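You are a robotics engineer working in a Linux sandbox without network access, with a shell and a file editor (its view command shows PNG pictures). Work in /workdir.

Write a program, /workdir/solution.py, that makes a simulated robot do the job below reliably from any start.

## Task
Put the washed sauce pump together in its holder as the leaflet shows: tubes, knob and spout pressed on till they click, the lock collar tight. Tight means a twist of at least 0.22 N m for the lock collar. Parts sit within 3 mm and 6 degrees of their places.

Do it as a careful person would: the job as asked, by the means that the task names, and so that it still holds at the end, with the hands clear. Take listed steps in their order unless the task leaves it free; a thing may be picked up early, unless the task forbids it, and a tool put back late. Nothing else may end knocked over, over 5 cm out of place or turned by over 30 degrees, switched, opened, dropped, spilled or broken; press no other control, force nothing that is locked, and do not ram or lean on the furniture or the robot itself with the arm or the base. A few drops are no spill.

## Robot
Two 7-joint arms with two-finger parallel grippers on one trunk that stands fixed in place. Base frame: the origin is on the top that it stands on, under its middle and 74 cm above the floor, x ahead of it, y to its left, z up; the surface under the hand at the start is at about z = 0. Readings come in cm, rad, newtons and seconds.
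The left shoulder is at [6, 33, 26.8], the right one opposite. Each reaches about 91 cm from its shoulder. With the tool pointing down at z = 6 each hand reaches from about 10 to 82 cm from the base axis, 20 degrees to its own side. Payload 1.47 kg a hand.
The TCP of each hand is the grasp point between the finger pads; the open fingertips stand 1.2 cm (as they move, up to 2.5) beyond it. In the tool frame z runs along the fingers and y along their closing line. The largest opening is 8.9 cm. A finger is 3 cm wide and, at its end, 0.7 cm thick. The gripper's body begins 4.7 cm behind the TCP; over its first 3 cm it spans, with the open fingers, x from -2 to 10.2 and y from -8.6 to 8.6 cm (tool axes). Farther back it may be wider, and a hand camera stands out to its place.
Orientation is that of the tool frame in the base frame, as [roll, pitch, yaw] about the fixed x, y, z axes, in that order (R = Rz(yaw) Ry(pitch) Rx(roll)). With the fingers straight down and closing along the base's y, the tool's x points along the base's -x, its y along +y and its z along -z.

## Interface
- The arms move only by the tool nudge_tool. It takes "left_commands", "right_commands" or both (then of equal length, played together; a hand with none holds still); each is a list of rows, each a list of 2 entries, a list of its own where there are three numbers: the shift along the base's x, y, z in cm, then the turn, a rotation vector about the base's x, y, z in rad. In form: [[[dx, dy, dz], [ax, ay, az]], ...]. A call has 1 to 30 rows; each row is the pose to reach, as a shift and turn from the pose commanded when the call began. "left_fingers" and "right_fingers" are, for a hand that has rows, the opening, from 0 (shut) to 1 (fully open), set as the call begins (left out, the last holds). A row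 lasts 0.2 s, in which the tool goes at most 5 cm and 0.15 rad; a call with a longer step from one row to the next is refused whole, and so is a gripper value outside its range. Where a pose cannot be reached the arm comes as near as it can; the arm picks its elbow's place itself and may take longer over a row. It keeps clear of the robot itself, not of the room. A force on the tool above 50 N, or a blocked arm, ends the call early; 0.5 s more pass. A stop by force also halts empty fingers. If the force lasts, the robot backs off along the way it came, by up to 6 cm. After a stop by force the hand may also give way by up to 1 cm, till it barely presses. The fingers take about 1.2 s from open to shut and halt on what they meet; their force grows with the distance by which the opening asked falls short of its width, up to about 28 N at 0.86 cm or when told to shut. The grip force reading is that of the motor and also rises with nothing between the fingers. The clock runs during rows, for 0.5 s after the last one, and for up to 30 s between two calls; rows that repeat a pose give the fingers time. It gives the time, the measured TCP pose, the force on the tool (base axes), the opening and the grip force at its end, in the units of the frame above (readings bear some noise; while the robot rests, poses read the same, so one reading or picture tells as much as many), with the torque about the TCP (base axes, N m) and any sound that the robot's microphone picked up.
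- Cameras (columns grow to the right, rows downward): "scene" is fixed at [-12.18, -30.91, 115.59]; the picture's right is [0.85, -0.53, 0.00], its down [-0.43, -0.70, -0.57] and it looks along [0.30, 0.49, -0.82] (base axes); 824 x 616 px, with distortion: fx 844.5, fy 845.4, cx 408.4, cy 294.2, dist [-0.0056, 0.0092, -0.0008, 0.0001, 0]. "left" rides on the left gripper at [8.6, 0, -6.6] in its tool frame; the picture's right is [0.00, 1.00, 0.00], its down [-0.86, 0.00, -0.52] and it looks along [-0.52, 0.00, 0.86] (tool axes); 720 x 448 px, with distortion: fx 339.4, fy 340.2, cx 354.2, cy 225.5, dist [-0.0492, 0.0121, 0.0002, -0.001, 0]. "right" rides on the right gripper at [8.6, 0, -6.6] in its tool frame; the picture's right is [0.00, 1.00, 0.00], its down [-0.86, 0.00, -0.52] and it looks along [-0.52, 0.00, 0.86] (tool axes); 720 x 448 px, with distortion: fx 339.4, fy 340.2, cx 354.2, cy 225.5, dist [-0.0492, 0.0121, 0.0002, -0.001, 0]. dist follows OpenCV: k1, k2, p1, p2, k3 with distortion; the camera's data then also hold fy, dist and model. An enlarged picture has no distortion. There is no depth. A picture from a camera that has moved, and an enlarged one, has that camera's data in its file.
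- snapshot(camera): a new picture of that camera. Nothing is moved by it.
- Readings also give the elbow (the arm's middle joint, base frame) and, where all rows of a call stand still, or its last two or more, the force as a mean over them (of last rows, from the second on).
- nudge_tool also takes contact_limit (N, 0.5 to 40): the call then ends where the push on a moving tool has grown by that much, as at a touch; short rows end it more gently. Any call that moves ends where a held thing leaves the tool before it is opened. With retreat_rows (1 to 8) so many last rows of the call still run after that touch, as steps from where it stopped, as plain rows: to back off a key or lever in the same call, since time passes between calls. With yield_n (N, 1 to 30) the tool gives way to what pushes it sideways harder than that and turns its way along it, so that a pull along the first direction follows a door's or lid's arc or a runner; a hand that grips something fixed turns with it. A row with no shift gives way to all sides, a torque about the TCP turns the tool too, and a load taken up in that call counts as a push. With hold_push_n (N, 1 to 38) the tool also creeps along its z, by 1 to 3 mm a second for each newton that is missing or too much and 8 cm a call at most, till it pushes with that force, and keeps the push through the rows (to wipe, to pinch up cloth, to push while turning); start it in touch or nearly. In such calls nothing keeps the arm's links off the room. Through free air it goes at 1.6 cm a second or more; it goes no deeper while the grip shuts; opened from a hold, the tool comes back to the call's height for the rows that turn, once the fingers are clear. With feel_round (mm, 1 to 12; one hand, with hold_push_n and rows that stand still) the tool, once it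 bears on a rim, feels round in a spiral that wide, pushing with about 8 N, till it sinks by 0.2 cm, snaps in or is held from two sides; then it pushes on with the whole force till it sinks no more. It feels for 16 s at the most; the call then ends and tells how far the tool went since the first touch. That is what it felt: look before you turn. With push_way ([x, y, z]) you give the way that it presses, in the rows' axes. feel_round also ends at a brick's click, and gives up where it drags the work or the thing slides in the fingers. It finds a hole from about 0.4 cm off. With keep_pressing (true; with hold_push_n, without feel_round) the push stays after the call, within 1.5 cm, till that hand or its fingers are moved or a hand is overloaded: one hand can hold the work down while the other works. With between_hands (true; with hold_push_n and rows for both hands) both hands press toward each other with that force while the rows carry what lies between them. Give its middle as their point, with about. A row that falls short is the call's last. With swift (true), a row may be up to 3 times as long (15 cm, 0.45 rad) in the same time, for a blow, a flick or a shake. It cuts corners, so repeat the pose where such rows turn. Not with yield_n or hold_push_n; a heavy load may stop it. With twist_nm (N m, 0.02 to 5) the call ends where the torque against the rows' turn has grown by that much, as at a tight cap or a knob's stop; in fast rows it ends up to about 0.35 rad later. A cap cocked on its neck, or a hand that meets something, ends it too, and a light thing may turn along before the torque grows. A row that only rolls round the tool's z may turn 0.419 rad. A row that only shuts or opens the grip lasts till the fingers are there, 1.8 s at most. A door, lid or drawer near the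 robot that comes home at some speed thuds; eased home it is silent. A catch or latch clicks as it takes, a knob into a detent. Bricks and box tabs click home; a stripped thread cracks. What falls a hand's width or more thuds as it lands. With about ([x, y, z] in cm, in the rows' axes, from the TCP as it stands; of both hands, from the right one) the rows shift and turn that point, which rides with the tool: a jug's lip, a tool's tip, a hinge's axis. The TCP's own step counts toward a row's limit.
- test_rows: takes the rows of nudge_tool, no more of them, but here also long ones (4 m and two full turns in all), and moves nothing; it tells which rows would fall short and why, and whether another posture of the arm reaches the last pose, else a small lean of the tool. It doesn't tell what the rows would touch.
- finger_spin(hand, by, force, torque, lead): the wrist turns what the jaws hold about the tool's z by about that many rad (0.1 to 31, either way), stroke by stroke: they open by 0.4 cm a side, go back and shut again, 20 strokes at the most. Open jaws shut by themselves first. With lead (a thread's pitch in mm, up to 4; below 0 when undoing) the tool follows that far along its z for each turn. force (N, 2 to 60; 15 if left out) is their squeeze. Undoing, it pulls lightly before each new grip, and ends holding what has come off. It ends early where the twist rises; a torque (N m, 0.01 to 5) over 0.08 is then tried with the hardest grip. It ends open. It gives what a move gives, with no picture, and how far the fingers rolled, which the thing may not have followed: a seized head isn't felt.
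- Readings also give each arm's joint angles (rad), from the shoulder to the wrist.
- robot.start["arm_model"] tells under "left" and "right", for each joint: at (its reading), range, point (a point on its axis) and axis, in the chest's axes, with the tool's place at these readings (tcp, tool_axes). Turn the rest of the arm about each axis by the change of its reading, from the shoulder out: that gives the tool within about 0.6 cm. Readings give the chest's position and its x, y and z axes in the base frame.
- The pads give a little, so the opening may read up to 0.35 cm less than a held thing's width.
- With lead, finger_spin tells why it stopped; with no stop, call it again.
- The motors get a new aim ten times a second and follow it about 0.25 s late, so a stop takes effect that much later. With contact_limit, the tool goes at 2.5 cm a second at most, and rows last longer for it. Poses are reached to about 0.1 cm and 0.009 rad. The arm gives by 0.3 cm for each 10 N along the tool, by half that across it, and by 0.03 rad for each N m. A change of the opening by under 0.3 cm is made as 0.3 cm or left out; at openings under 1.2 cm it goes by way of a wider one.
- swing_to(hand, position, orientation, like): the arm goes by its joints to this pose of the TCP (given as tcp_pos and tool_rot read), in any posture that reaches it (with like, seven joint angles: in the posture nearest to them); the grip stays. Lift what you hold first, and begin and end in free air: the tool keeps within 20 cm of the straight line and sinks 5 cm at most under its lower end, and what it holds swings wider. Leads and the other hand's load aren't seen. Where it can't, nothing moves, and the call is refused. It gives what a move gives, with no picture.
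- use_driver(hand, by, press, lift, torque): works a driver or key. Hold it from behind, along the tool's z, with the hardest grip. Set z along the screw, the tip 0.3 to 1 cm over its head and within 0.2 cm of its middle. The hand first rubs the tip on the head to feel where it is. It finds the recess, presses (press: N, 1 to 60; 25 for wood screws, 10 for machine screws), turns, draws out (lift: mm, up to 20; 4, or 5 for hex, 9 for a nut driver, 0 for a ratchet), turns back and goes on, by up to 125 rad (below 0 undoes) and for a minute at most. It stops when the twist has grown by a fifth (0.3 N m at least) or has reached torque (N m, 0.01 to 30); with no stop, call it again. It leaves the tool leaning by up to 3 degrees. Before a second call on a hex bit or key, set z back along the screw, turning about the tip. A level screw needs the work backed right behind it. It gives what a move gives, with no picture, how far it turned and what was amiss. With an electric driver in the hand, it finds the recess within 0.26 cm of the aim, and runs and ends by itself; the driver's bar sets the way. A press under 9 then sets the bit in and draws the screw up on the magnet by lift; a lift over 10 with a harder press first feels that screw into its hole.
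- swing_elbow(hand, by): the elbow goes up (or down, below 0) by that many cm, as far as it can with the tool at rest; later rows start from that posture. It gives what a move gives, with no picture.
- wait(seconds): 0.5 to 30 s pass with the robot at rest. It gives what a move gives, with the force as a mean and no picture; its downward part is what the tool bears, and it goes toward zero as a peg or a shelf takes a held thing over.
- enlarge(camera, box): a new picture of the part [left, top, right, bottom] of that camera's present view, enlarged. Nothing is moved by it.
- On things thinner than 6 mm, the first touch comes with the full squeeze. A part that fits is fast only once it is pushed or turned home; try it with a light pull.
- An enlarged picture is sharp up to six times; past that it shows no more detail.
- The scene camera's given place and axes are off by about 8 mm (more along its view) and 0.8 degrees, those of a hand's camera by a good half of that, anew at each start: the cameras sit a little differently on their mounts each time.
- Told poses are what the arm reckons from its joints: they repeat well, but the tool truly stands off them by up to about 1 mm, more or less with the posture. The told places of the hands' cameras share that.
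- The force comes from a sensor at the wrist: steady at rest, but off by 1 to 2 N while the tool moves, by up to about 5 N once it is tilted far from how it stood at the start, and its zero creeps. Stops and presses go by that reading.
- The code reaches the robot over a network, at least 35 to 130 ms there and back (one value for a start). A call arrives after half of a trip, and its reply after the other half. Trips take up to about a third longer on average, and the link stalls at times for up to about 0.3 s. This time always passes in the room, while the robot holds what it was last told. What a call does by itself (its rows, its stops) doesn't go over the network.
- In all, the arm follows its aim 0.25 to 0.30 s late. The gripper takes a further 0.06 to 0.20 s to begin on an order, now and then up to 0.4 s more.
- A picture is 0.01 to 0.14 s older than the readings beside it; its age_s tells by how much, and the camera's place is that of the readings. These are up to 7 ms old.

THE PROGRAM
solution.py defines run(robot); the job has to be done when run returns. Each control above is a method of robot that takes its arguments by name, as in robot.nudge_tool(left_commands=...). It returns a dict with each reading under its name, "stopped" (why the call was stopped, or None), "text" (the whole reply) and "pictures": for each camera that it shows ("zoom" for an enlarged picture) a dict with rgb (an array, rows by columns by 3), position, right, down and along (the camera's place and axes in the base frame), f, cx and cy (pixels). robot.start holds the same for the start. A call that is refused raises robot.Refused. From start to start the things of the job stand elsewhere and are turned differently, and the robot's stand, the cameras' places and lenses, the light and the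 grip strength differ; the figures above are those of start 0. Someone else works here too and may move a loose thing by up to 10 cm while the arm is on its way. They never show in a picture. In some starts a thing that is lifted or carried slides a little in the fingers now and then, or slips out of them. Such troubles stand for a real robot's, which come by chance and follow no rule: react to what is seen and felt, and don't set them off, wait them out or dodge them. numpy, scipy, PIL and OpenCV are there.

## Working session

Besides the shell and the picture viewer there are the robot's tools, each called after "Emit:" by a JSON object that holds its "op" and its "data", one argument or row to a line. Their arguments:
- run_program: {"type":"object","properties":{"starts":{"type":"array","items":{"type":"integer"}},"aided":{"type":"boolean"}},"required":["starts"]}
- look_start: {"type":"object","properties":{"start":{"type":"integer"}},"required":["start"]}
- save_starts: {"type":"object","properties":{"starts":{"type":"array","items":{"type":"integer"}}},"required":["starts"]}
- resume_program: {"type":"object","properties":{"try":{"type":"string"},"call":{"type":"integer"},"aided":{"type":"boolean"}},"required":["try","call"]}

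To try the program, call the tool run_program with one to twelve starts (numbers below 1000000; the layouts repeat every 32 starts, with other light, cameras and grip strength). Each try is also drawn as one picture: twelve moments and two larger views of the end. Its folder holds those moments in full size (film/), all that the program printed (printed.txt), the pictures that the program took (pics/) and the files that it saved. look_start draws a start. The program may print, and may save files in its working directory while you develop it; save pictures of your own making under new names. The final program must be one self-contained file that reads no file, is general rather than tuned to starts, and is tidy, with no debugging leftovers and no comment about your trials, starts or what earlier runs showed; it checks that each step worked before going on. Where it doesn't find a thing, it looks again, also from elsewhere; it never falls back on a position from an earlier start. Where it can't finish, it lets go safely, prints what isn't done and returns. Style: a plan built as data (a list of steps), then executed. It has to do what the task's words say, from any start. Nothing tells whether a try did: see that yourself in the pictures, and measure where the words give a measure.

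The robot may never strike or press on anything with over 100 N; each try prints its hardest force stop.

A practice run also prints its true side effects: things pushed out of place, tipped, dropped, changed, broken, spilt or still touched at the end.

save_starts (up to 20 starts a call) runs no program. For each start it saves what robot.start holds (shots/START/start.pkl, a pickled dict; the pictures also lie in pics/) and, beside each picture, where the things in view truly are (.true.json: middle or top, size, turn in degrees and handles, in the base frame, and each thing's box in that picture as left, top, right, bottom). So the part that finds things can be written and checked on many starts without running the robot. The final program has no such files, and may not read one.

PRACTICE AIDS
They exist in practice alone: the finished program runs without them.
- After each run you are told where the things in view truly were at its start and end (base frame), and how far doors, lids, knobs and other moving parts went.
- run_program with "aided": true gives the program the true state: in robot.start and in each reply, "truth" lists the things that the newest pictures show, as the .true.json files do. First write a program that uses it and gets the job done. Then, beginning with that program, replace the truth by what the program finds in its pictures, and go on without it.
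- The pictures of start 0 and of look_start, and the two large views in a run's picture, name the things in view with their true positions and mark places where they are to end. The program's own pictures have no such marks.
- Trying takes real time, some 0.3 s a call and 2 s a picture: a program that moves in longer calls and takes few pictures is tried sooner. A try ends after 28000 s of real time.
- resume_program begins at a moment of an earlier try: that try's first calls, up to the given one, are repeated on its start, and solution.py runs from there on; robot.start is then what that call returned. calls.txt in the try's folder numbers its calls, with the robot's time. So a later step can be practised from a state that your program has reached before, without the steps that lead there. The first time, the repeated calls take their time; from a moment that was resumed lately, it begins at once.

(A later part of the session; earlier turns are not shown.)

```bash
cd /workdir; ls; ls dev; wc -l src/*.py; cat src/e_scene.py
```

```text
__pycache__
dev
pics
runs
shots
solution.py
src
start0
__pycache__
align.py
armfit.py
b1.py
ba0.pkl
ba0.py
base0.py
build.sh
caltest.py
carry.py
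chk.py
collect.py
data.py
dims.py
drops.py
e1.py
e2.py
e3.py
e4.py
e5.py
edit.py
ends.py
fin.py
findall.sh
findtest.py
found
harness.py
lib.py
m0.png
m1.png
m2.png
meas.py
meas2.py
mech.py
montage.py
mountchk.py
mountchk2.py
plantest.py
proto.py
rec.py
res1.py
resume.py
rim.py
scores.py
slides.py
slips.py
spoutyaw.py
src_020
src_030
src_031_pre
src_039
src_044
sttest.py
sum.py
surv.py
synth.py
t1.py
td1.py
tilts.py
topdown.py
truthscene.py
tw.py
v1.py
v2.py
vis.py
why.py
x.sh
x1.py
x2.py
x3.py
x4.py
x5.py
x6.py
x7.py
   131 src/a_geometry.py
   265 src/b_shapes.py
   424 src/c_arm.py
   384 src/d_vision.py
   241 src/e_scene.py
   505 src/f_handling.py
   448 src/g_building.py
    31 src/h_plan.py
  2429 total


# ---------------------------------------------------------------- what stands where

# Where each part's lower end lies in the finished pump, in the foot's frame.
SEATS = {"ball 1": (*BIG, 2.65), "ball 2": (*SMALL, 2.65), "barrel": (*BIG, 2.6), "tube": (*SMALL, 2.6),
         "spring": (*BIG, 4.1), "plunger": (*BIG, 8.6), "cover": (0, 0, 10.5), "collar": (*BIG, 11.4),
         "ring 1": (*BIG, 13.0), "ring 2": (*BIG, 14.2), "knob": (*BIG, 17.45), "spout": (*SMALL, 13.25)}
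# The order in which parts are looked for, and the least score at which each counts as found.
WANTED = {"cover": 0.42, "knob": 0.4, "spout": 0.42, "plunger": 0.32, "barrel": 0.42, "tube": 0.42,
          "ring 1": 0.3, "ring 2": 0.3, "ball 1": 0.35, "ball 2": 0.35, "collar": 0.45, "spring": 0.45}
# Where the hand stops to look over the table: x, y and yaw (degrees) in the station's frame.
SURVEY = ((16, 28, 180), (-5.4, 20, 180), (-5.4, 0, 180), (-5.4, -20, 180), (16, -28, 180), (3, -10, -90),
          (13.4, -20, 0), (-7, -20, 0), (13.4, 0, 0), (-7, 20, 0), (13.4, 20, 0), (3, 18, 90))
SECOND_SURVEY = ((24, 32, 180), (4, 34, 135), (-14, 30, 180), (-14, 8, 135), (-14, -12, 180), (0, -32, -135),
                 (20, -34, -135), (22, -26, -45), (4, -32, 0), (-14, -10, -45), (8, 10, 45), (20, 30, 45))
SURVEY_HEIGHT = 31.0
TABLE = ((-36, -39.5), (34, 38.5))          # the corners of this job's part of the table
NEAR_EDGE = -4.5                            # nothing lies nearer to the robot's edge of the table than this x
LEAFLET_RANGE = ((25, -18), (36, 8))        # where the leaflet's middle may stand
WORK_ROOM = (7.5, 9.0)                      # so far round the foot's middle the hand needs room
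TUBE_PEG = (14.5, 16, RACK)
CUP, CUP_BORE = np.array([(6.5, 16, 2.3)]), 1.55        # the middle of the rim of the rack's cup
MOUNT_SLACK = (0.4, 0.4, 0.8, 0.01, 0.01, 0.01)


def kind_of(name):
    return name.split()[0]


def grid(low, high, spacing):
    return np.stack(np.meshgrid(*(steps(a, b, spacing) for a, b in zip(low, high)), 0.0), -1).reshape(-1, 3)


class Scene:
    """What is known of the things on the table, and the looking that keeps it so."""

    def __init__(self, rig):
        self.rig = rig
        self.station = self.foot = None
        self.leaflets = []
        self.parts, self.built = {}, set()
        self.unfound = Counter()    # how often each part was looked for in vain since it was last in the hand
        self.stale = False          # whether something may have moved since the last survey

    @property
    def arm(self):
        return self.rig.working

    # -- things

    def fixtures(self):
        return [self.station, self.foot, Thing("neighbour", self.station.T), Thing("mast", pose()), *self.leaflets]

    def things(self, without=None):
        return self.fixtures() + [part for part in self.parts.values() if part is not without]

    def loose(self):
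        return [name for name in self.parts if name not in self.built]

    def seat(self, name):
        return self.foot.T @ pose(SEATS[name], spin(-np.pi / 2))

    def pump(self, before=None):
        """The parts of the finished pump, or those that are built in before a given one."""
        names = itertools.takewhile(lambda name: name != before, SEATS)
        return [Thing(kind_of(name), self.seat(name)) for name in names]

    def lying_on(self, part):
        """The names of the loose parts that lie over this one."""
        own, found = Relief([part]), []
        for name in self.loose():
            other = self.parts[name]
            if other is not part and np.linalg.norm(other.middle - part.middle) < other.shape.reach + part.shape.reach:
                points = other.points(0.3)
                heights = own.top(points, 0.1)
                if np.sum(heights > 0) > 3 and np.mean((points[:, 2] - heights)[heights > 0]) > 0:
                    found.append(name)
        return found

    def crowds_the_foot(self, part):
        """Whether a part lies on the foot, or stands where the hand has to go."""
        x, y, z = np.abs(local(self.foot.T, part.points(0.5))).T
        return np.any(((x < WORK_ROOM[0]) & (y < WORK_ROOM[1]) & (z > 3.8)) | ((x < 3) & (y < 5.5)))

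    def lies_in_cup(self, part):
        x, y, z = part.middle - apply(self.station.T, CUP)[0]
        return part.kind == "ball" and np.hypot(x, y) < CUP_BORE and z < 0.3

    def lose(self, name):
        self.parts.pop(name, None)
        self.built.discard(name)
        self.stale = True

    # -- pictures

    def view(self, picture, own=True):
        """A picture of the working hand's camera, or of another, with the robot as it stands."""
        arms = [np.c_[arm.balls(arm.joints[None])[0], arm.radii][(arm.link < 6) | (arm is not self.arm) | (not own)]
                for arm in self.rig.arms]
        view = View(picture, self.arm.mount_error if own else np.eye(4), np.concatenate(arms + [POLE_BALLS]))
        if own:
            view.tool = view.told @ inverse(self.arm.mount)
            view.fingers = [Thing(finger_shape(round(self.arm.width, 1)), view.tool)]
        return view

    def picture(self, *things, margin=1.2):
        """A new picture of the hand's camera, enlarged round the given points if there are any."""
        self.rig.call("wait", seconds=0.5)
        arm, lens = self.arm, self.rig.first_pictures[self.arm.side]
        if things:
            points = local(arm.tool @ arm.mount @ arm.mount_error, np.concatenate(things))
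            depth, size = points[:, 2:].clip(3), np.array(lens["rgb"].shape[1::-1]) - 1
            pixels = lens["f"] * points[:, :2] / depth + (lens["cx"], lens["cy"])
            low = (pixels - lens["f"] * margin / depth).min(0).clip(0, size)
            high = (pixels + lens["f"] * margin / depth).max(0).clip(0, size)
            half = size / 2 * max(((high - low) / size).max(), 0.25)
            middle = ((low + high) / 2).clip(half, size - half)
            if half[0] < 0.45 * size[0]:
                box = np.r_[middle - half, middle + half].round().astype(int).tolist()
                return self.view(self.rig.call("enlarge", camera=arm.side, box=box)["pictures"]["zoom"])
        return self.view(self.rig.call("snapshot", camera=arm.side)["pictures"][arm.side])

    def tour(self, stops):
        """Pictures from those of the survey's stops that the hand can reach."""
        arm, relief, views = self.arm, Relief(self.things()), []
        for x, y, yaw in stops:
            k = arm.polar(self.station.T @ pose((x, y, SURVEY_HEIGHT), downward(np.radians(yaw)))[None])
            k[:, [0, 3]] = k[:, [0, 3]].clip([29, -2.7], [62, 2.7])
            if arm.go(arm.from_polar(k)[0], relief, floor=SURVEY_HEIGHT - 4, opening=WIDEST):
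                views.append(self.picture())
        return views

    # -- finding the fixtures

    def place_station(self, views, middles, yaws):
        for view in views:
            view.draw([])
        plates, score = place_fixture("plates", views, middles, yaws, 1.6, 1.0)
        self.station, self.foot = Thing("station", plates.T), Thing("foot", plates.T)
        return score

    def find_station(self):
        """Finds the blue holder and rack roughly, in pictures taken from where the robot stands."""
        pictures = [self.rig.call("snapshot", camera=name)["pictures"][name] for name in ("scene", "left", "right")]
        score = self.place_station([self.view(picture, own=False) for picture in pictures],
                                   grid((10, -40), (60, 70), 2.0), ROUND)
        (x0, y0), (x1, y1) = LEAFLET_RANGE
        self.leaflets = [Thing("leaflet", self.station.T @ pose((x - SHAPES["leaflet"].middle[0], y, 0)))
                         for x in (x0 + 3, x1 - 3) for y in (y0, y1)]
        return score > 0.04

    def fit_mount(self, views):
        """Fits the error of the camera's mount to a survey; gives the station's pose as that shows it."""
        arm, fits = self.arm, []
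        for depth in (0, 1.2, -1.2):
            arm.mount_error[:] = pose((0, 0, depth))
            plates = Thing("plates", self.station.T)
            for span in (2.0, 0.6):
                quality = fit(plates, views, [1, 1, 0, 0, 0, 0.05], span, mount_slack=MOUNT_SLACK)
            fits.append((quality, plates.T, arm.mount_error.copy()))
        quality, station, arm.mount_error[:] = max(fits, key=lambda found: found[0])
        arm.calibrated = quality > 0.62
        return station

    def calibrate(self, views):
        """Fits the station, the error of the camera's mount and the leaflet to the pictures of a survey."""
        first = Thing("plates", self.station.T)
        self.place_station(views, first.middle * [1, 1, 0] + grid((-4, -4), (4, 4), 1.0),
                           azimuth(first.T[:3, 0]) + steps(-0.15, 0.15, 0.05))
        self.station.T = self.foot.T = self.fit_mount(views)
        for view in views:
            view.draw([self.station])
        leaflet, score = place_fixture("leaflet", views, apply(self.station.T, grid(*LEAFLET_RANGE, 0.8)),
                                       azimuth(self.station.T[:3, 0]) + steps(-0.16, 0.16, 0.03), 0.7, 0.2)
        if score > 0.1:
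            self.leaflets = [leaflet]
        return self.arm.calibrated

    # -- finding the parts

    def spots(self, spacing):
        """Points of the table where a part may lie."""
        spots = apply(self.station.T, grid(*TABLE, spacing))
        return spots[(spots[:, 0] > NEAR_EDGE) & (Relief(self.fixtures() + self.bases()).top(spots, 0.1) < 5)]

    def bases(self, kind="base"):
        return [Thing(kind, pose(arm.shoulder * [1, 1, 0])) for arm in self.rig.arms]

    def shown(self, part, views):
        """How well the pictures show a part where it is taken to be (0 to 1), and how much of it is in sight."""
        others = self.things(without=part)
        sight = sum(len(view.outline(part, others)[0]) for view in views) / part.shape.edge_count
        for view in views:
            view.draw(others)
        quality = fit(Thing(part.kind, part.T), views, np.zeros(6), 0.05, others)
        return (quality + match(part.shape, part.T[None], views, 0.06, 400)[0]) / 2, sight

    def least_score(self, name):
        """The score at which a part counts as seen: the lower, the longer it has been missed."""
        return WANTED[name] * max(0.88 ** self.unfound[name], 0.55)

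    def take_stock(self, views):
        """Forgets the parts that a survey does not show where they were, and looks for all that are missing."""
        for name in self.loose():
            part, others = self.parts[name], self.things(without=self.parts[name])
            score, sight = self.shown(part, views)
            if sight > 0.4 and score < WANTED[name] + 0.2:
                refine(part, views, Relief(others), others, span=0.3)
                if self.shown(part, views)[0] < self.least_score(name):
                    self.lose(name)
        tube = Thing("tube", self.station.T @ pose(TUBE_PEG))
        if "tube" not in self.parts and fit(tube, views, [0.2, 0.2, 0, 0.02, 0.02, 0], 0.2, self.fixtures()) > 0.45:
            self.parts["tube"] = tube
        for name in (name for name in WANTED if name not in self.parts):
            fixed = self.fixtures() + self.bases() + [self.parts[built] for built in self.built if built != "cover"]
            part, score = search(kind_of(name), views, self.spots, fixed, list(self.parts.values()))
            if score > self.least_score(name):
                self.parts[name] = part
            else:
                self.unfound[name] += 1
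        self.stale = False

    def look_closely(self, name):
        """Brings a loose part's pose up to date from a new picture."""
        part = self.parts[name]
        view, others = self.picture(part.points(1.0)), self.things(without=part)
        refine(part, [view], Relief(others), others, span=0.3)
        score, sight = self.shown(part, [view])
        if sight > 0.08 and score < 0.75 * self.least_score(name):
            self.lose(name)
            raise Trouble(f"the {part.kind} is not where it was")

    def measure_load(self, view, slack):
        """Fits the thing in the hand to a picture, with slack in tool axes; False if it does not fit."""
        load, grip = self.arm.load, apply(view.tool, (tip(self.arm.width) - 0.6) * UP[None])[0]
        held = Thing(load.kind, view.tool @ load.T)
        quality = fit_swivelled(held, [view], slack, max(slack[:3]), self.things(), view.tool[:3, :3], grip)
        if quality > 0.35:
            load.T = inverse(view.tool) @ held.T
        return quality > 0.35
```

```bash
cd /workdir; cat src/a_geometry.py src/c_arm.py
```

```text
"""Puts the sauce pump together in its holder.

The job is the list PLAN at the end of the file.  Things are found by fitting their known
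shapes to the hand cameras' pictures, grasps and ways are checked against a height map of
what was found, and every step is checked before the next one begins.
Lengths are in cm, angles in rad, forces in N; poses are 4 x 4 matrices in the base frame.
"""
import functools
import itertools
from collections import Counter
from dataclasses import dataclass

import cv2
import numpy as np
from scipy.spatial import ConvexHull
from scipy.spatial.transform import Rotation

cv2.setNumThreads(1)
UP = np.array([0.0, 0.0, 1.0])
RANDOM = np.random.default_rng(0)
ROUND = np.radians(np.arange(0, 360, 15))


class Trouble(Exception):
    """A try at something did not work."""


# ---------------------------------------------------------------- poses

def unit(v):
    v = np.asarray(v)
    return v / (np.sqrt(np.einsum("...k,...k", v, v))[..., None] + 1e-9)


def rotation(vector):
    return Rotation.from_rotvec(np.reshape(vector, (-1, 3))).as_matrix().reshape(np.shape(vector) + (3,))


def turn_between(A, B):
    """The rotation vector that takes the orientation of A to that of B."""
    return Rotation.from_matrix(B[..., :3, :3] @ np.swapaxes(A[..., :3, :3], -1, -2)).as_rotvec()


def pose(position=(0, 0, 0), axes=np.eye(3)):
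    position, axes = np.asarray(position, float), np.asarray(axes, float)
    T = np.zeros(np.broadcast_shapes(position.shape[:-1], axes.shape[:-2]) + (4, 4))
    T[..., :3, :3], T[..., :3, 3], T[..., 3, 3] = axes, position, 1
    return T


def inverse(T):
    return np.linalg.inv(T)


def apply(T, points):
    """Points (m, 3) under one pose or under a stack of poses."""
    return points @ np.swapaxes(T[..., :3, :3], -1, -2) + T[..., None, :3, 3]


def local(T, points):
    """Points in the frame of a pose."""
    return (points - T[:3, 3]) @ T[:3, :3]


def shifted(T, shift):
    return pose(T[..., :3, 3] + shift, T[..., :3, :3])


def turned(T, vector, about):
    """The pose turned by a rotation vector about a point."""
    R = rotation(vector)
    return pose(about + (R @ (T[..., :3, 3] - about)[..., None])[..., 0], R @ T[..., :3, :3])


def spin(angle):
    return rotation(np.multiply.outer(angle, UP))


def downward(yaw):
    """Tool axes with the fingers straight down and the camera toward the azimuth yaw."""
    return spin(yaw) @ np.diag([1.0, -1.0, -1.0])


def wrap(angle):
    return (angle + np.pi) % (2 * np.pi) - np.pi


def azimuth(v):
    return np.arctan2(v[..., 1], v[..., 0])


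def lean(T):
    """The angle between a pose's z axis and the vertical."""
    return np.arccos(np.clip(T[..., 2, 2], -1, 1))


def tipping(a, b):
    """The shortest rotation vector from the direction a to the direction b."""
    return unit(np.cross(a, b) + [1e-7, 0, 0]) * np.arccos(np.clip(np.sum(a * b, -1, keepdims=True), -1, 1))


def steps(a, b, spacing):
    return np.linspace(a, b, 1 + max(1, int(np.ceil(np.linalg.norm(np.subtract(b, a)) / spacing))))


def middles(a, b, spacing):
    marks = steps(a, b, spacing)
    return (marks[1:] + marks[:-1]) / 2


def circle(radius, spacing):
    """Unit vectors round z, as many as put points of that radius `spacing` apart."""
    angle = middles(0, 2 * np.pi, min(spacing / max(radius, 1e-3), 0.4))
    return np.c_[np.cos(angle), np.sin(angle), 0 * angle]


def largest(v):
    return np.maximum(np.maximum(v[..., 0], v[..., 1]), v[..., 2])


def corners_of(points):
    return points[ConvexHull(points).vertices]


def scatter(points, count):
    """So many of the points, spread evenly."""
    chosen, apart = [], np.linalg.norm(points - points.mean(0), axis=1)
    for k in range(count):
        chosen.append(points[apart.argmax()])
        apart = np.minimum(apart if k else np.inf, np.linalg.norm(points - chosen[-1], axis=1))
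    return np.array(chosen)


# ---------------------------------------------------------------- the arms

WIDEST = 8.9
GATE = 30.0         # the height at which the hand swings by its joints
PACES = (3.5, 1.7)  # how far the hand goes in a row when it is empty, and when it carries a part that could roll away
STIFFNESS = 17.0    # N for each cm that the hand is told to go into what it presses on
GIVE = 0.015        # cm that the hand gives way for each N that pushes it sideways
BERTH = 1.5         # the extra room that the arms leave between each other
REACH = (16, 68)    # the hand works well from so near to so far from its shoulder
OUT_OF_REACH = "out of reach"
# Where the left hand goes to be out of the way (the right one opposite), and either arm's posture from there on.
PARKING, PARKED = np.array([12.0, 66.0, 38.0]), np.array([-2.6, 0, 1.1, 1.7, 0, 1.44, -1.4])
# Balls round the links of the left arm stretched upward: link, x, y, z from the shoulder, radius.
LINK_BALLS = np.array([
    (0, 0, 0, -27, 6.3), (0, 0, 0, -21, 5), (0, 0, 0, -16, 4.8), (1, 0, 0, -10, 4.8), (1, 0, 0, -5, 4.8),
    (1, 0, 0, 0, 5), (2, 0, -8.5, 0, 5), (2, 0, -8.5, 6, 4.4), (2, 0, -5, 12, 4.6), (2, 0, 0, 16, 5),
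    (3, 1, 0, 22, 5), (3, 5.2, 0, 29.3, 5), (4, 5.2, 8, 29.3, 4.8), (4, 1, 7, 35, 4.4), (4, -2.5, 0, 41, 4.4),
    (5, -2.5, 0, 47, 4.2), (5, -2.5, 4.5, 53, 3.5), (5, -2.5, 7, 58, 3), (5, -2.5, 6.5, 63.5, 3.8),
    (6, -2.5, 0, 63.5, 4.2), (6, -10.1, 0, 64, 4.2), (6, -10.1, 0, 70, 4)])
# Balls round the gripper: x, y, z in the tool frame, radius.
HAND_BALLS = np.array([(0, 0, -14, 4.2), (0, -2, -8.5, 3.4), (0, 2, -8.5, 3.4), (8.8, 0, -8.5, 2.6),
                       (6, 0, -12, 1.8), (-4.5, 0, -10, 2), (0, -5.5, -5.5, 2), (0, 5.5, -5.5, 2),
                       (0, -2, -1, 1.7), (0, 2, -1, 1.7)])
# Balls round the pole between the arms and its head.
POLE_BALLS = np.r_[np.linspace((0, 0, 10, 3), (-12.7, 0, 51, 3), 12), np.linspace((-13, 0, 54, 4), (-17, 0, 70, 4), 5),
                   [(-12, 0, 80, 9)]]
HAND_BODY = (Block((-2.2, -5.1, -8), (2.8, 5.1, -4.7)), Block((-3.8, -5.1, -18), (3.8, 5.1, -8)),
             Block((-5.8, -1.9, -12.2), (-3.3, 1.9, -8.1)), Block((3, -1.5, -13.8), (10, 1.5, -10)),
             Block((6.9, -2.3, -10.5), (10.8, 2.3, -5.8)))


def tip(width):
    """How far the fingertips stand beyond the TCP at this opening."""
    return np.sqrt(5.5 ** 2 - (width / 2 - 0.9) ** 2) - 3.0


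def finger_blocks(width):
    """The fingers' plates and ribs at an opening, and the knuckles and links behind them."""
    y, z = width / 2, tip(width)
    near = [(1.6, y + 0.7, z - 4.3, z), (0.8, y + 1.4, z - 4.3, z - 1.1)]
    far = [(1.5, y + 2.1, z - 5.8, z - 4.3), (1.4, 5.3 + 0.39 * width, -8, -3.4)]
    return [[Block((-x, side * y, back), (x, side * out, front)) for x, out, back, front in group for side in (-1, 1)]
            for group in (near, far)]


def finger_shape(width):
    """The name of the fingers' shape at an opening."""
    name = f"fingers {width}"
    if name not in SHAPES:
        SHAPES[name] = Shape(*sum(finger_blocks(width), []))
    return name


class Hand:
    """Points of the gripper at an opening, and of what it holds, in the tool frame."""

    def __init__(self, width, load=np.zeros((0, 3))):
        near, far = finger_blocks(width)
        self.fingers = np.concatenate([block.skin(0.45)[:, 0] for block in near])
        self.body = np.concatenate([block.skin(1.4)[:, 0] for block in (*far, *HAND_BODY)])
        self.bulk = np.concatenate([self.body, load] + [block.skin(1.4)[:, 0] for block in near])

    def clears(self, relief, tools, margin):
        """For each tool pose, whether the gripper can come straight down to it with this margin."""
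        fits = relief.gap(apply(tools, self.fingers), margin) > 0.14
        fits[fits] = relief.gap(apply(tools[fits], self.body), margin + 0.6) > 0.4 + margin / 2
        return fits


class Arm:
    """One arm: its kinematics, its readings and its moves."""

    def __init__(self, rig, side):
        self.rig, self.side = rig, side
        model, chest = rig.readings["arm_model"][side], np.array(rig.readings["chest position"])
        self.at, (self.lowest, self.highest) = np.array(model["at"]), np.array(model["range"]).T
        self.pivots, self.axes = np.array(model["point"]) + chest, unit(model["axis"])
        self.crosses = np.cross(np.eye(3), self.axes[:, None])
        self.tcp = pose(model["tcp"] + chest, Rotation.from_matrix(np.transpose(model["tool_axes"])).as_matrix())
        self.shoulder = self.pivots[0]
        self.sign = np.sign(self.shoulder[1])
        link = LINK_BALLS[:, 0].astype(int)
        stretched = inverse(self.frames(np.zeros((1, 7)))[0, link])
        centres = apply(stretched, (self.shoulder + LINK_BALLS[:, 1:4] * [1, self.sign, 1])[:, None])[:, 0]
        self.centres = np.r_[centres, apply(self.tcp, HAND_BALLS[:, :3])]
        self.link, self.radii = np.r_[link, [8] * len(HAND_BALLS)], np.r_[LINK_BALLS[:, 4], HAND_BALLS[:, 3]]
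        self.pairs = np.nonzero(self.link[:, None] + 3 <= self.link)
        self.mount, self.mount_error = inverse(self.tool) @ camera_pose(rig.first_pictures[side]), np.eye(4)
        self.calibrated = self.parked = False
        self.aim = self.tool        # the pose last commanded
        self.load = None            # the thing held, with its pose in the tool frame
        self.load_width = 0.0
        self.tare()

    # -- readings

    def read(self, name):
        return np.array(self.rig.readings[f"{self.side}_{name}"])

    @property
    def tool(self):
        return pose(self.read("tcp_pos"), Rotation.from_euler("xyz", self.read("tool_rot")).as_matrix())

    @property
    def joints(self):
        return self.read("joint angles")

    @property
    def width(self):
        return float(self.read("grip_width"))

    def tare(self):
        """Takes the present force and torque as those with nothing touched."""
        self.free_force, self.free_torque = self.read("force"), self.read("wrist_torque")

    @property
    def force(self):
        return self.read("force") - self.free_force

    @property
    def torque(self):
        return self.read("wrist_torque") - self.free_torque

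    @property
    def held(self):
        """The thing in the hand, with its pose in the base frame."""
        return Thing(self.load.kind, self.tool @ self.load.T)

    @property
    def load_gone(self):
        return self.load is not None and self.width < self.load_width - 0.35

    @property
    def pace(self):
        return PACES[self.load is not None]

    @property
    def hand(self):
        return Hand(self.width, self.load.points(1.0)) if self.load else Hand(self.width)

    def outward(self, points):
        """The level vectors from the arm's base to points."""
        return (points - self.shoulder) * [1, 1, 0]

    def distance(self, points):
        return np.linalg.norm(self.outward(points), axis=-1)

    # -- kinematics

    def frames(self, q):
        """For postures (n, 7), how the base and each link have moved from the model's posture."""
        angle = (q - self.at)[..., None, None]
        R = np.eye(3) + np.sin(angle) * self.crosses + (1 - np.cos(angle)) * (self.crosses @ self.crosses)
        moves = pose(self.pivots - (R @ self.pivots[..., None])[..., 0], R)
        frames = np.tile(np.eye(4), (len(q), 8, 1, 1))
        for j in range(7):
            frames[:, j + 1] = frames[:, j] @ moves[:, j]
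        return frames

    def solve(self, goals, q, rounds):
        """Postures near q for tool poses, and by how much they miss them."""
        for _ in range(rounds):
            frames = self.frames(q)
            tool, R = frames[:, 7] @ self.tcp, frames[:, :7, :3, :3]
            axes = (R @ self.axes[..., None])[..., 0]
            pivots = (R @ self.pivots[..., None])[..., 0] + frames[:, :7, :3, 3]
            error = np.c_[(goals[..., :3, 3] - tool[:, :3, 3]) / 30, turn_between(tool, goals)]
            J = np.concatenate([np.cross(axes, tool[:, None, :3, 3] - pivots) / 30, axes], 2)
            change = (J @ np.linalg.solve(np.swapaxes(J, 1, 2) @ J + 5e-4 * np.eye(6), error[..., None]))[..., 0]
            change /= np.maximum(1, np.abs(change).max(1, keepdims=True) / 0.6)
            q = np.clip(q + change, self.lowest + 0.06, self.highest - 0.06)
        return q, np.linalg.norm(error, axis=1)

    def balls(self, q):
        frames = self.frames(q)[:, np.minimum(self.link, 7)]
        return (frames[..., :3, :3] @ self.centres[..., None])[..., 0] + frames[..., :3, 3]

    def room(self, q, relief):
        """For postures, the least distance of the arm from itself, the rest of the robot and the things."""
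        balls, (i, j) = self.balls(q), self.pairs
        own = np.linalg.norm(balls[:, i] - balls[:, j], axis=2) - self.radii[i] - self.radii[j]
        others, radii = self.rig.balls_beside(self)
        beside = np.linalg.norm(balls[:, 6:, None] - others, axis=3) - self.radii[6:, None] - radii
        links = (self.link > 1) & (self.link < 8)
        above = balls[:, links, 2] - self.radii[links] - relief.top(balls[:, links], 6.0)
        return np.minimum.reduce([own.min(1), beside.min((1, 2)), above.min(1)])

    def polar(self, tools):
        """Tool poses as distance from the shoulder, azimuth, height, roll and a vector of tilt."""
        out, tilt = tools[:, :3, 3] - self.shoulder, tipping(-UP, tools[:, :3, 2])
        around = azimuth(out)
        roll = wrap(azimuth((rotation(-tilt) @ tools[:, :3, :1])[..., 0]) - around)
        return np.c_[np.hypot(out[:, 0], out[:, 1]), around, tools[:, 2, 3], roll,
                     (spin(-around) @ tilt[..., None])[..., 0]]

    def from_polar(self, k):
        places = self.shoulder * [1, 1, 0] + np.c_[k[:, 0] * np.cos(k[:, 1]), k[:, 0] * np.sin(k[:, 1]), k[:, 2]]
        return pose(places, spin(k[:, 1]) @ rotation(k[:, 4:]) @ downward(k[:, 3]))

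    def present_polar(self):
        """The commanded pose in polar form, with the roll counted as the wrist is wound."""
        k, wound = self.polar(self.aim[None])[0], self.sign * self.joints[6]
        k[3] = wound + wrap(k[3] - wound)
        return k

    def gates(self, k):
        """For polar poses, the like ones high over the table, and the plain postures there."""
        hang = max(0, self.load.points(1.0)[:, 2].max() - 2.5) if self.load else 0
        gates = np.clip(k, [29, -3, GATE + hang, -2.7, 0, 0, 0], [42, 3, GATE + hang, 2.7, 0, 0, 0])
        seeds = [0, -0.5, 0, 2.2, 0, 1.35, 0] + self.sign * gates[:, [1, 0, 0, 0, 0, 0, 3]] * [-1, 0, 0, 0, 0, 0, 1]
        return gates, self.solve(self.from_polar(gates), seeds, 4)[0]

    def approaches(self, goals, relief):
        """For tool poses, what it costs to reach them from their gates, and the postures in which that ends."""
        ends = self.polar(goals)
        gates, q = self.gates(ends)
        for part in (0.2, 0.4, 0.6, 0.8, 0.9):
            q = self.solve(self.from_polar(gates + part * (ends - gates)), q, 2)[0]
        q, miss = self.solve(goals, q, 5)
        room, slack = self.room(q, relief), np.minimum(q - self.lowest, self.highest - q)
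        cost = 0.6 * (4 - room).clip(0) + 4 * (0.35 - slack).clip(0).sum(1) + 3 * (0.4 - q[:, 5]).clip(0)
        return np.where((miss < 5e-3) & (room > 0.8) & (q[:, 5] > 0.15) & (slack[:, 6] > 0.09), cost, np.inf), q

    def follow(self, path, relief):
        """The posture in which the arm would end a path of tool poses, or None if it cannot follow."""
        passed = [self.joints]
        for goal in path:
            q, miss = self.solve(goal[None], passed[-1][None], 4)
            if miss[0] > 0.08 or np.abs(q[0] - passed[-1]).max() > 0.7:
                return None
            passed.append(q[0])
        room = self.room(np.array(passed), relief)
        return passed[-1] if room.min() > min(0.5, room[0] - 0.5) else None

    # -- paths

    def line(self, start, *ends):
        """Tool poses a row apart along straight lines."""
        path = []
        for end in ends:
            shift, turn = end[:3, 3] - start[:3, 3], turn_between(start, end)
            parts = steps(0, 1, 1 / max(np.linalg.norm(shift) / self.pace, np.linalg.norm(turn) / 0.13, 1))[1:, None]
            path.extend(pose(start[:3, 3] + parts * shift, rotation(parts * turn) @ start[:3, :3]))
            start = end
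        return path

    def crossing(self, end, relief, floor):
        """A path to a polar pose: up, round the shoulder over everything and no lower than floor, and down."""
        start = self.present_polar()
        change = end - start
        rows = max(np.linalg.norm([change[0], change[1] * max(start[0], end[0]), change[2]]) / self.pace,
                   (np.hypot(change[1] + change[3], np.linalg.norm(change[4:]))
                    + abs(change[1]) * max(np.linalg.norm(start[4:]), np.linalg.norm(end[4:]))) / 0.13, 1)
        arc = self.from_polar(start + steps(0, 1, 1 / rows)[:, None] * change)
        goal, points = arc[-1].copy(), apply(arc, self.hand.bulk)
        needed = arc[:, 2, 3] + np.maximum(2 - relief.gap(points, 2.6), floor - points[..., 2].min(1))
        rising, falling = np.maximum.accumulate(needed), np.maximum.accumulate(needed[::-1])[::-1]
        apart = np.abs(np.arange(len(arc))[:, None] - np.arange(len(arc))).clip(1) - 1
        arc[:, 2, 3] = np.maximum(arc[:, 2, 3], (np.minimum(rising, falling) - 0.57 * self.pace * apart).max(1))
        return self.line(self.aim, *arc, goal)

    # -- moves

    def rows(self, path):
        """Tool poses as shifts and turns from the commanded pose, with turns counted on beyond half a circle."""
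        path = np.array(path)
        turns = turn_between(self.aim, path)
        beyond = np.cumsum(np.linalg.norm(np.diff(turns, axis=0, prepend=0), axis=1) > np.pi) % 2 == 1
        turns[beyond] -= 2 * np.pi * unit(turns[beyond])
        return np.stack([path[:, :3, 3] - self.aim[:3, 3], turns], 1).tolist()

    def can_run(self, path):
        path = path[::-1][::1 + (len(path) - 1) // 30][::-1]
        try:
            reply = self.rig.robot.test_rows(**{f"{self.side}_commands": self.rows(path)})
        except self.rig.robot.Refused:
            return False
        return "every row is in reach" in reply["text"]

    def run(self, path, width=None, **options):
        """Plays tool poses as rows; gives the reason if they were stopped."""
        if width is not None:
            options[f"{self.side}_fingers"] = float(np.clip(width / WIDEST, 0, 1))
        for first in range(0, len(path), 30):
            part = path[first:first + 30]
            reply = self.rig.call("nudge_tool", **{f"{self.side}_commands": self.rows(part)}, **options)
            stopped = reply["stopped"] or (any(OUT_OF_REACH in name for name in reply) and OUT_OF_REACH)
            self.aim = self.tool if stopped else part[-1]
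            self.check_load()
            if stopped:
                return stopped
        return None

    def move(self, *ends, **options):
        return self.run(self.line(self.aim, *ends), **options)

    def travel(self, path):
        """Plays a path through free air."""
        stopped = self.run(path)
        if stopped:
            raise Trouble(f"the {self.side} arm was stopped: {stopped}")

    def check_load(self):
        if self.load_gone:
            raise Trouble(f"the {self.load.kind} left the fingers")

    def fingers(self, width):
        self.run([self.aim], width)

    def settle(self, goal):
        """Takes out most of what the tool stands aside of a pose."""
        error = (goal - self.tool)[:3, 3]
        if np.linalg.norm(error[:2]) > 0.08:
            self.move(shifted(self.aim, 0.55 * error))

    def sink(self, goal, stride, limit):
        """Goes to a pose in short rows, up to a touch; gives the reason if it was stopped."""
        return self.run(list(pose(steps(self.aim[:3, 3], goal[:3, 3], stride)[1:], goal[:3, :3])), contact_limit=limit)

    def push(self, limit, depth, stride):
        """Presses straight down bit by bit, giving way to sideways forces, up to a force or a depth or a snap."""
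        hold = self.tool[:3, 3]
        for _ in range(int((limit / STIFFNESS + depth) / stride) + 4):
            if self.force[2] > limit or self.tool[2, 3] < hold[2] - depth:
                break
            hold += GIVE * self.force * [1, 1, 0]
            aside = (0.6 * (hold - self.tool[:3, 3]) + GIVE * self.force) * [1, 1, 0]
            if self.run([shifted(self.aim, aside - stride * UP)] * 3) or "snap" in self.rig.heard[-1]:
                break

    def relax(self):
        """Takes the push off without moving what is held."""
        self.move(shifted(self.aim, (self.tool - self.aim)[:3, 3] + 0.03 * UP))

    def rise(self, height):
        """Goes straight up, or up and away from an arm's base that is too near for that."""
        if height > 0.1 and self.move(shifted(self.aim, height * UP)) == OUT_OF_REACH:
            for arm in self.rig.arms:
                if arm.distance(self.aim[:3, 3]) < REACH[0]:
                    away = 1.5 * unit(arm.outward(self.aim[:3, 3]))
                    self.move(shifted(self.aim, away + UP), shifted(self.aim, away + height * UP))

    def cross(self, end, relief, onward=(), floor=0.0, like=None):
        """Goes to a polar pose if the arm can go on from there, and would end in a posture like the given one."""
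        path = self.crossing(end, relief, floor)
        q = self.follow([*path, *onward], relief)
        if q is None or (like is not None and np.abs(q - like).max() > (1.5 if self.load else 0.75)):
            return False
        if not self.can_run([*path, *onward]):
            return False
        self.travel(path)
        return True

    def go(self, goal, relief, then=(), floor=0.0, opening=None):
        """Takes the tool to a pose from which it can go on through the poses `then`; False if it cannot."""
        costs, postures = self.approaches(np.array([goal, *then]), relief)
        if costs.max() == np.inf:
            return False
        if opening is not None and abs(opening - self.width) > 0.2:
            self.rise(floor + 2.5 - self.aim[2, 3])
            self.fingers(opening)
        end, onward = self.polar(goal[None])[0], self.line(goal, *then)
        return (self.cross(end, relief, onward, floor, postures[-1])
                or (self.swing(end, relief) and self.cross(end, relief, onward, floor)))

    def swing(self, end, relief):
        """Rises and goes by the joints to the gate of a polar pose; False if that is not safe or not possible."""
        (here, _), (_, q) = self.gates(np.array([self.present_polar(), end]))
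        if not self.cross(here, relief):
            self.rise(here[2] - self.aim[2, 3])
        tools = self.frames(np.linspace(self.joints, q, 25))[:, 7] @ self.tcp
        if relief.gap(apply(tools, self.hand.bulk), 2.6).min() < 1.5:
            return False
        return self.swing_to(q)

    def swing_to(self, q):
        """Goes by the joints to a posture; False if that is not possible."""
        goal = self.frames(q[None])[0, 7] @ self.tcp
        try:
            reply = self.rig.call("swing_to", hand=self.side, position=goal[:3, 3].tolist(), like=q.tolist(),
                                  orientation=Rotation.from_matrix(goal[:3, :3]).as_euler("xyz").tolist())
        except Trouble:
            return False
        self.aim = self.tool if reply["stopped"] else goal
        self.check_load()
        return not reply["stopped"]

    def park(self):
        """Takes the hand out to its own side, high enough for wherever a leaflet stands; False if it cannot."""
        leaflets = Relief([Thing("leaflet", pose((50, y, 0))) for y in (-50, -10, 30, 70)])
        if not self.parked and self.go(pose(PARKING * [1, self.sign, 1], downward(0.0)), leaflets, floor=28):
            self.swing_to(PARKED)
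            self.parked = True
        return self.parked


class Rig:
    """The robot with its latest readings.  One arm works while the other is parked."""

    def __init__(self, robot):
        self.robot, self.readings = robot, dict(robot.start)
        self.first_pictures, self.heard = robot.start["pictures"], []
        self.left, self.right = self.arms = Arm(self, "left"), Arm(self, "right")
        self.working = self.left

    def other(self, arm):
        return self.right if arm is self.left else self.left

    def call(self, name, **arguments):
        try:
            reply = getattr(self.robot, name)(**arguments)
        except self.robot.Refused as refusal:
            raise Trouble(f"{name} was refused: {refusal}") from None
        self.readings.update(reply)
        self.heard.append(str(reply.get("heard") or ""))
        return reply

    def balls_beside(self, arm):
        """Centres and radii of balls round the other arm and the pole."""
        other = self.other(arm)
        centres = other.balls(other.joints[None])[0]
        return np.r_[centres, POLE_BALLS[:, :3]], np.r_[other.radii + BERTH, POLE_BALLS[:, 3]]
```

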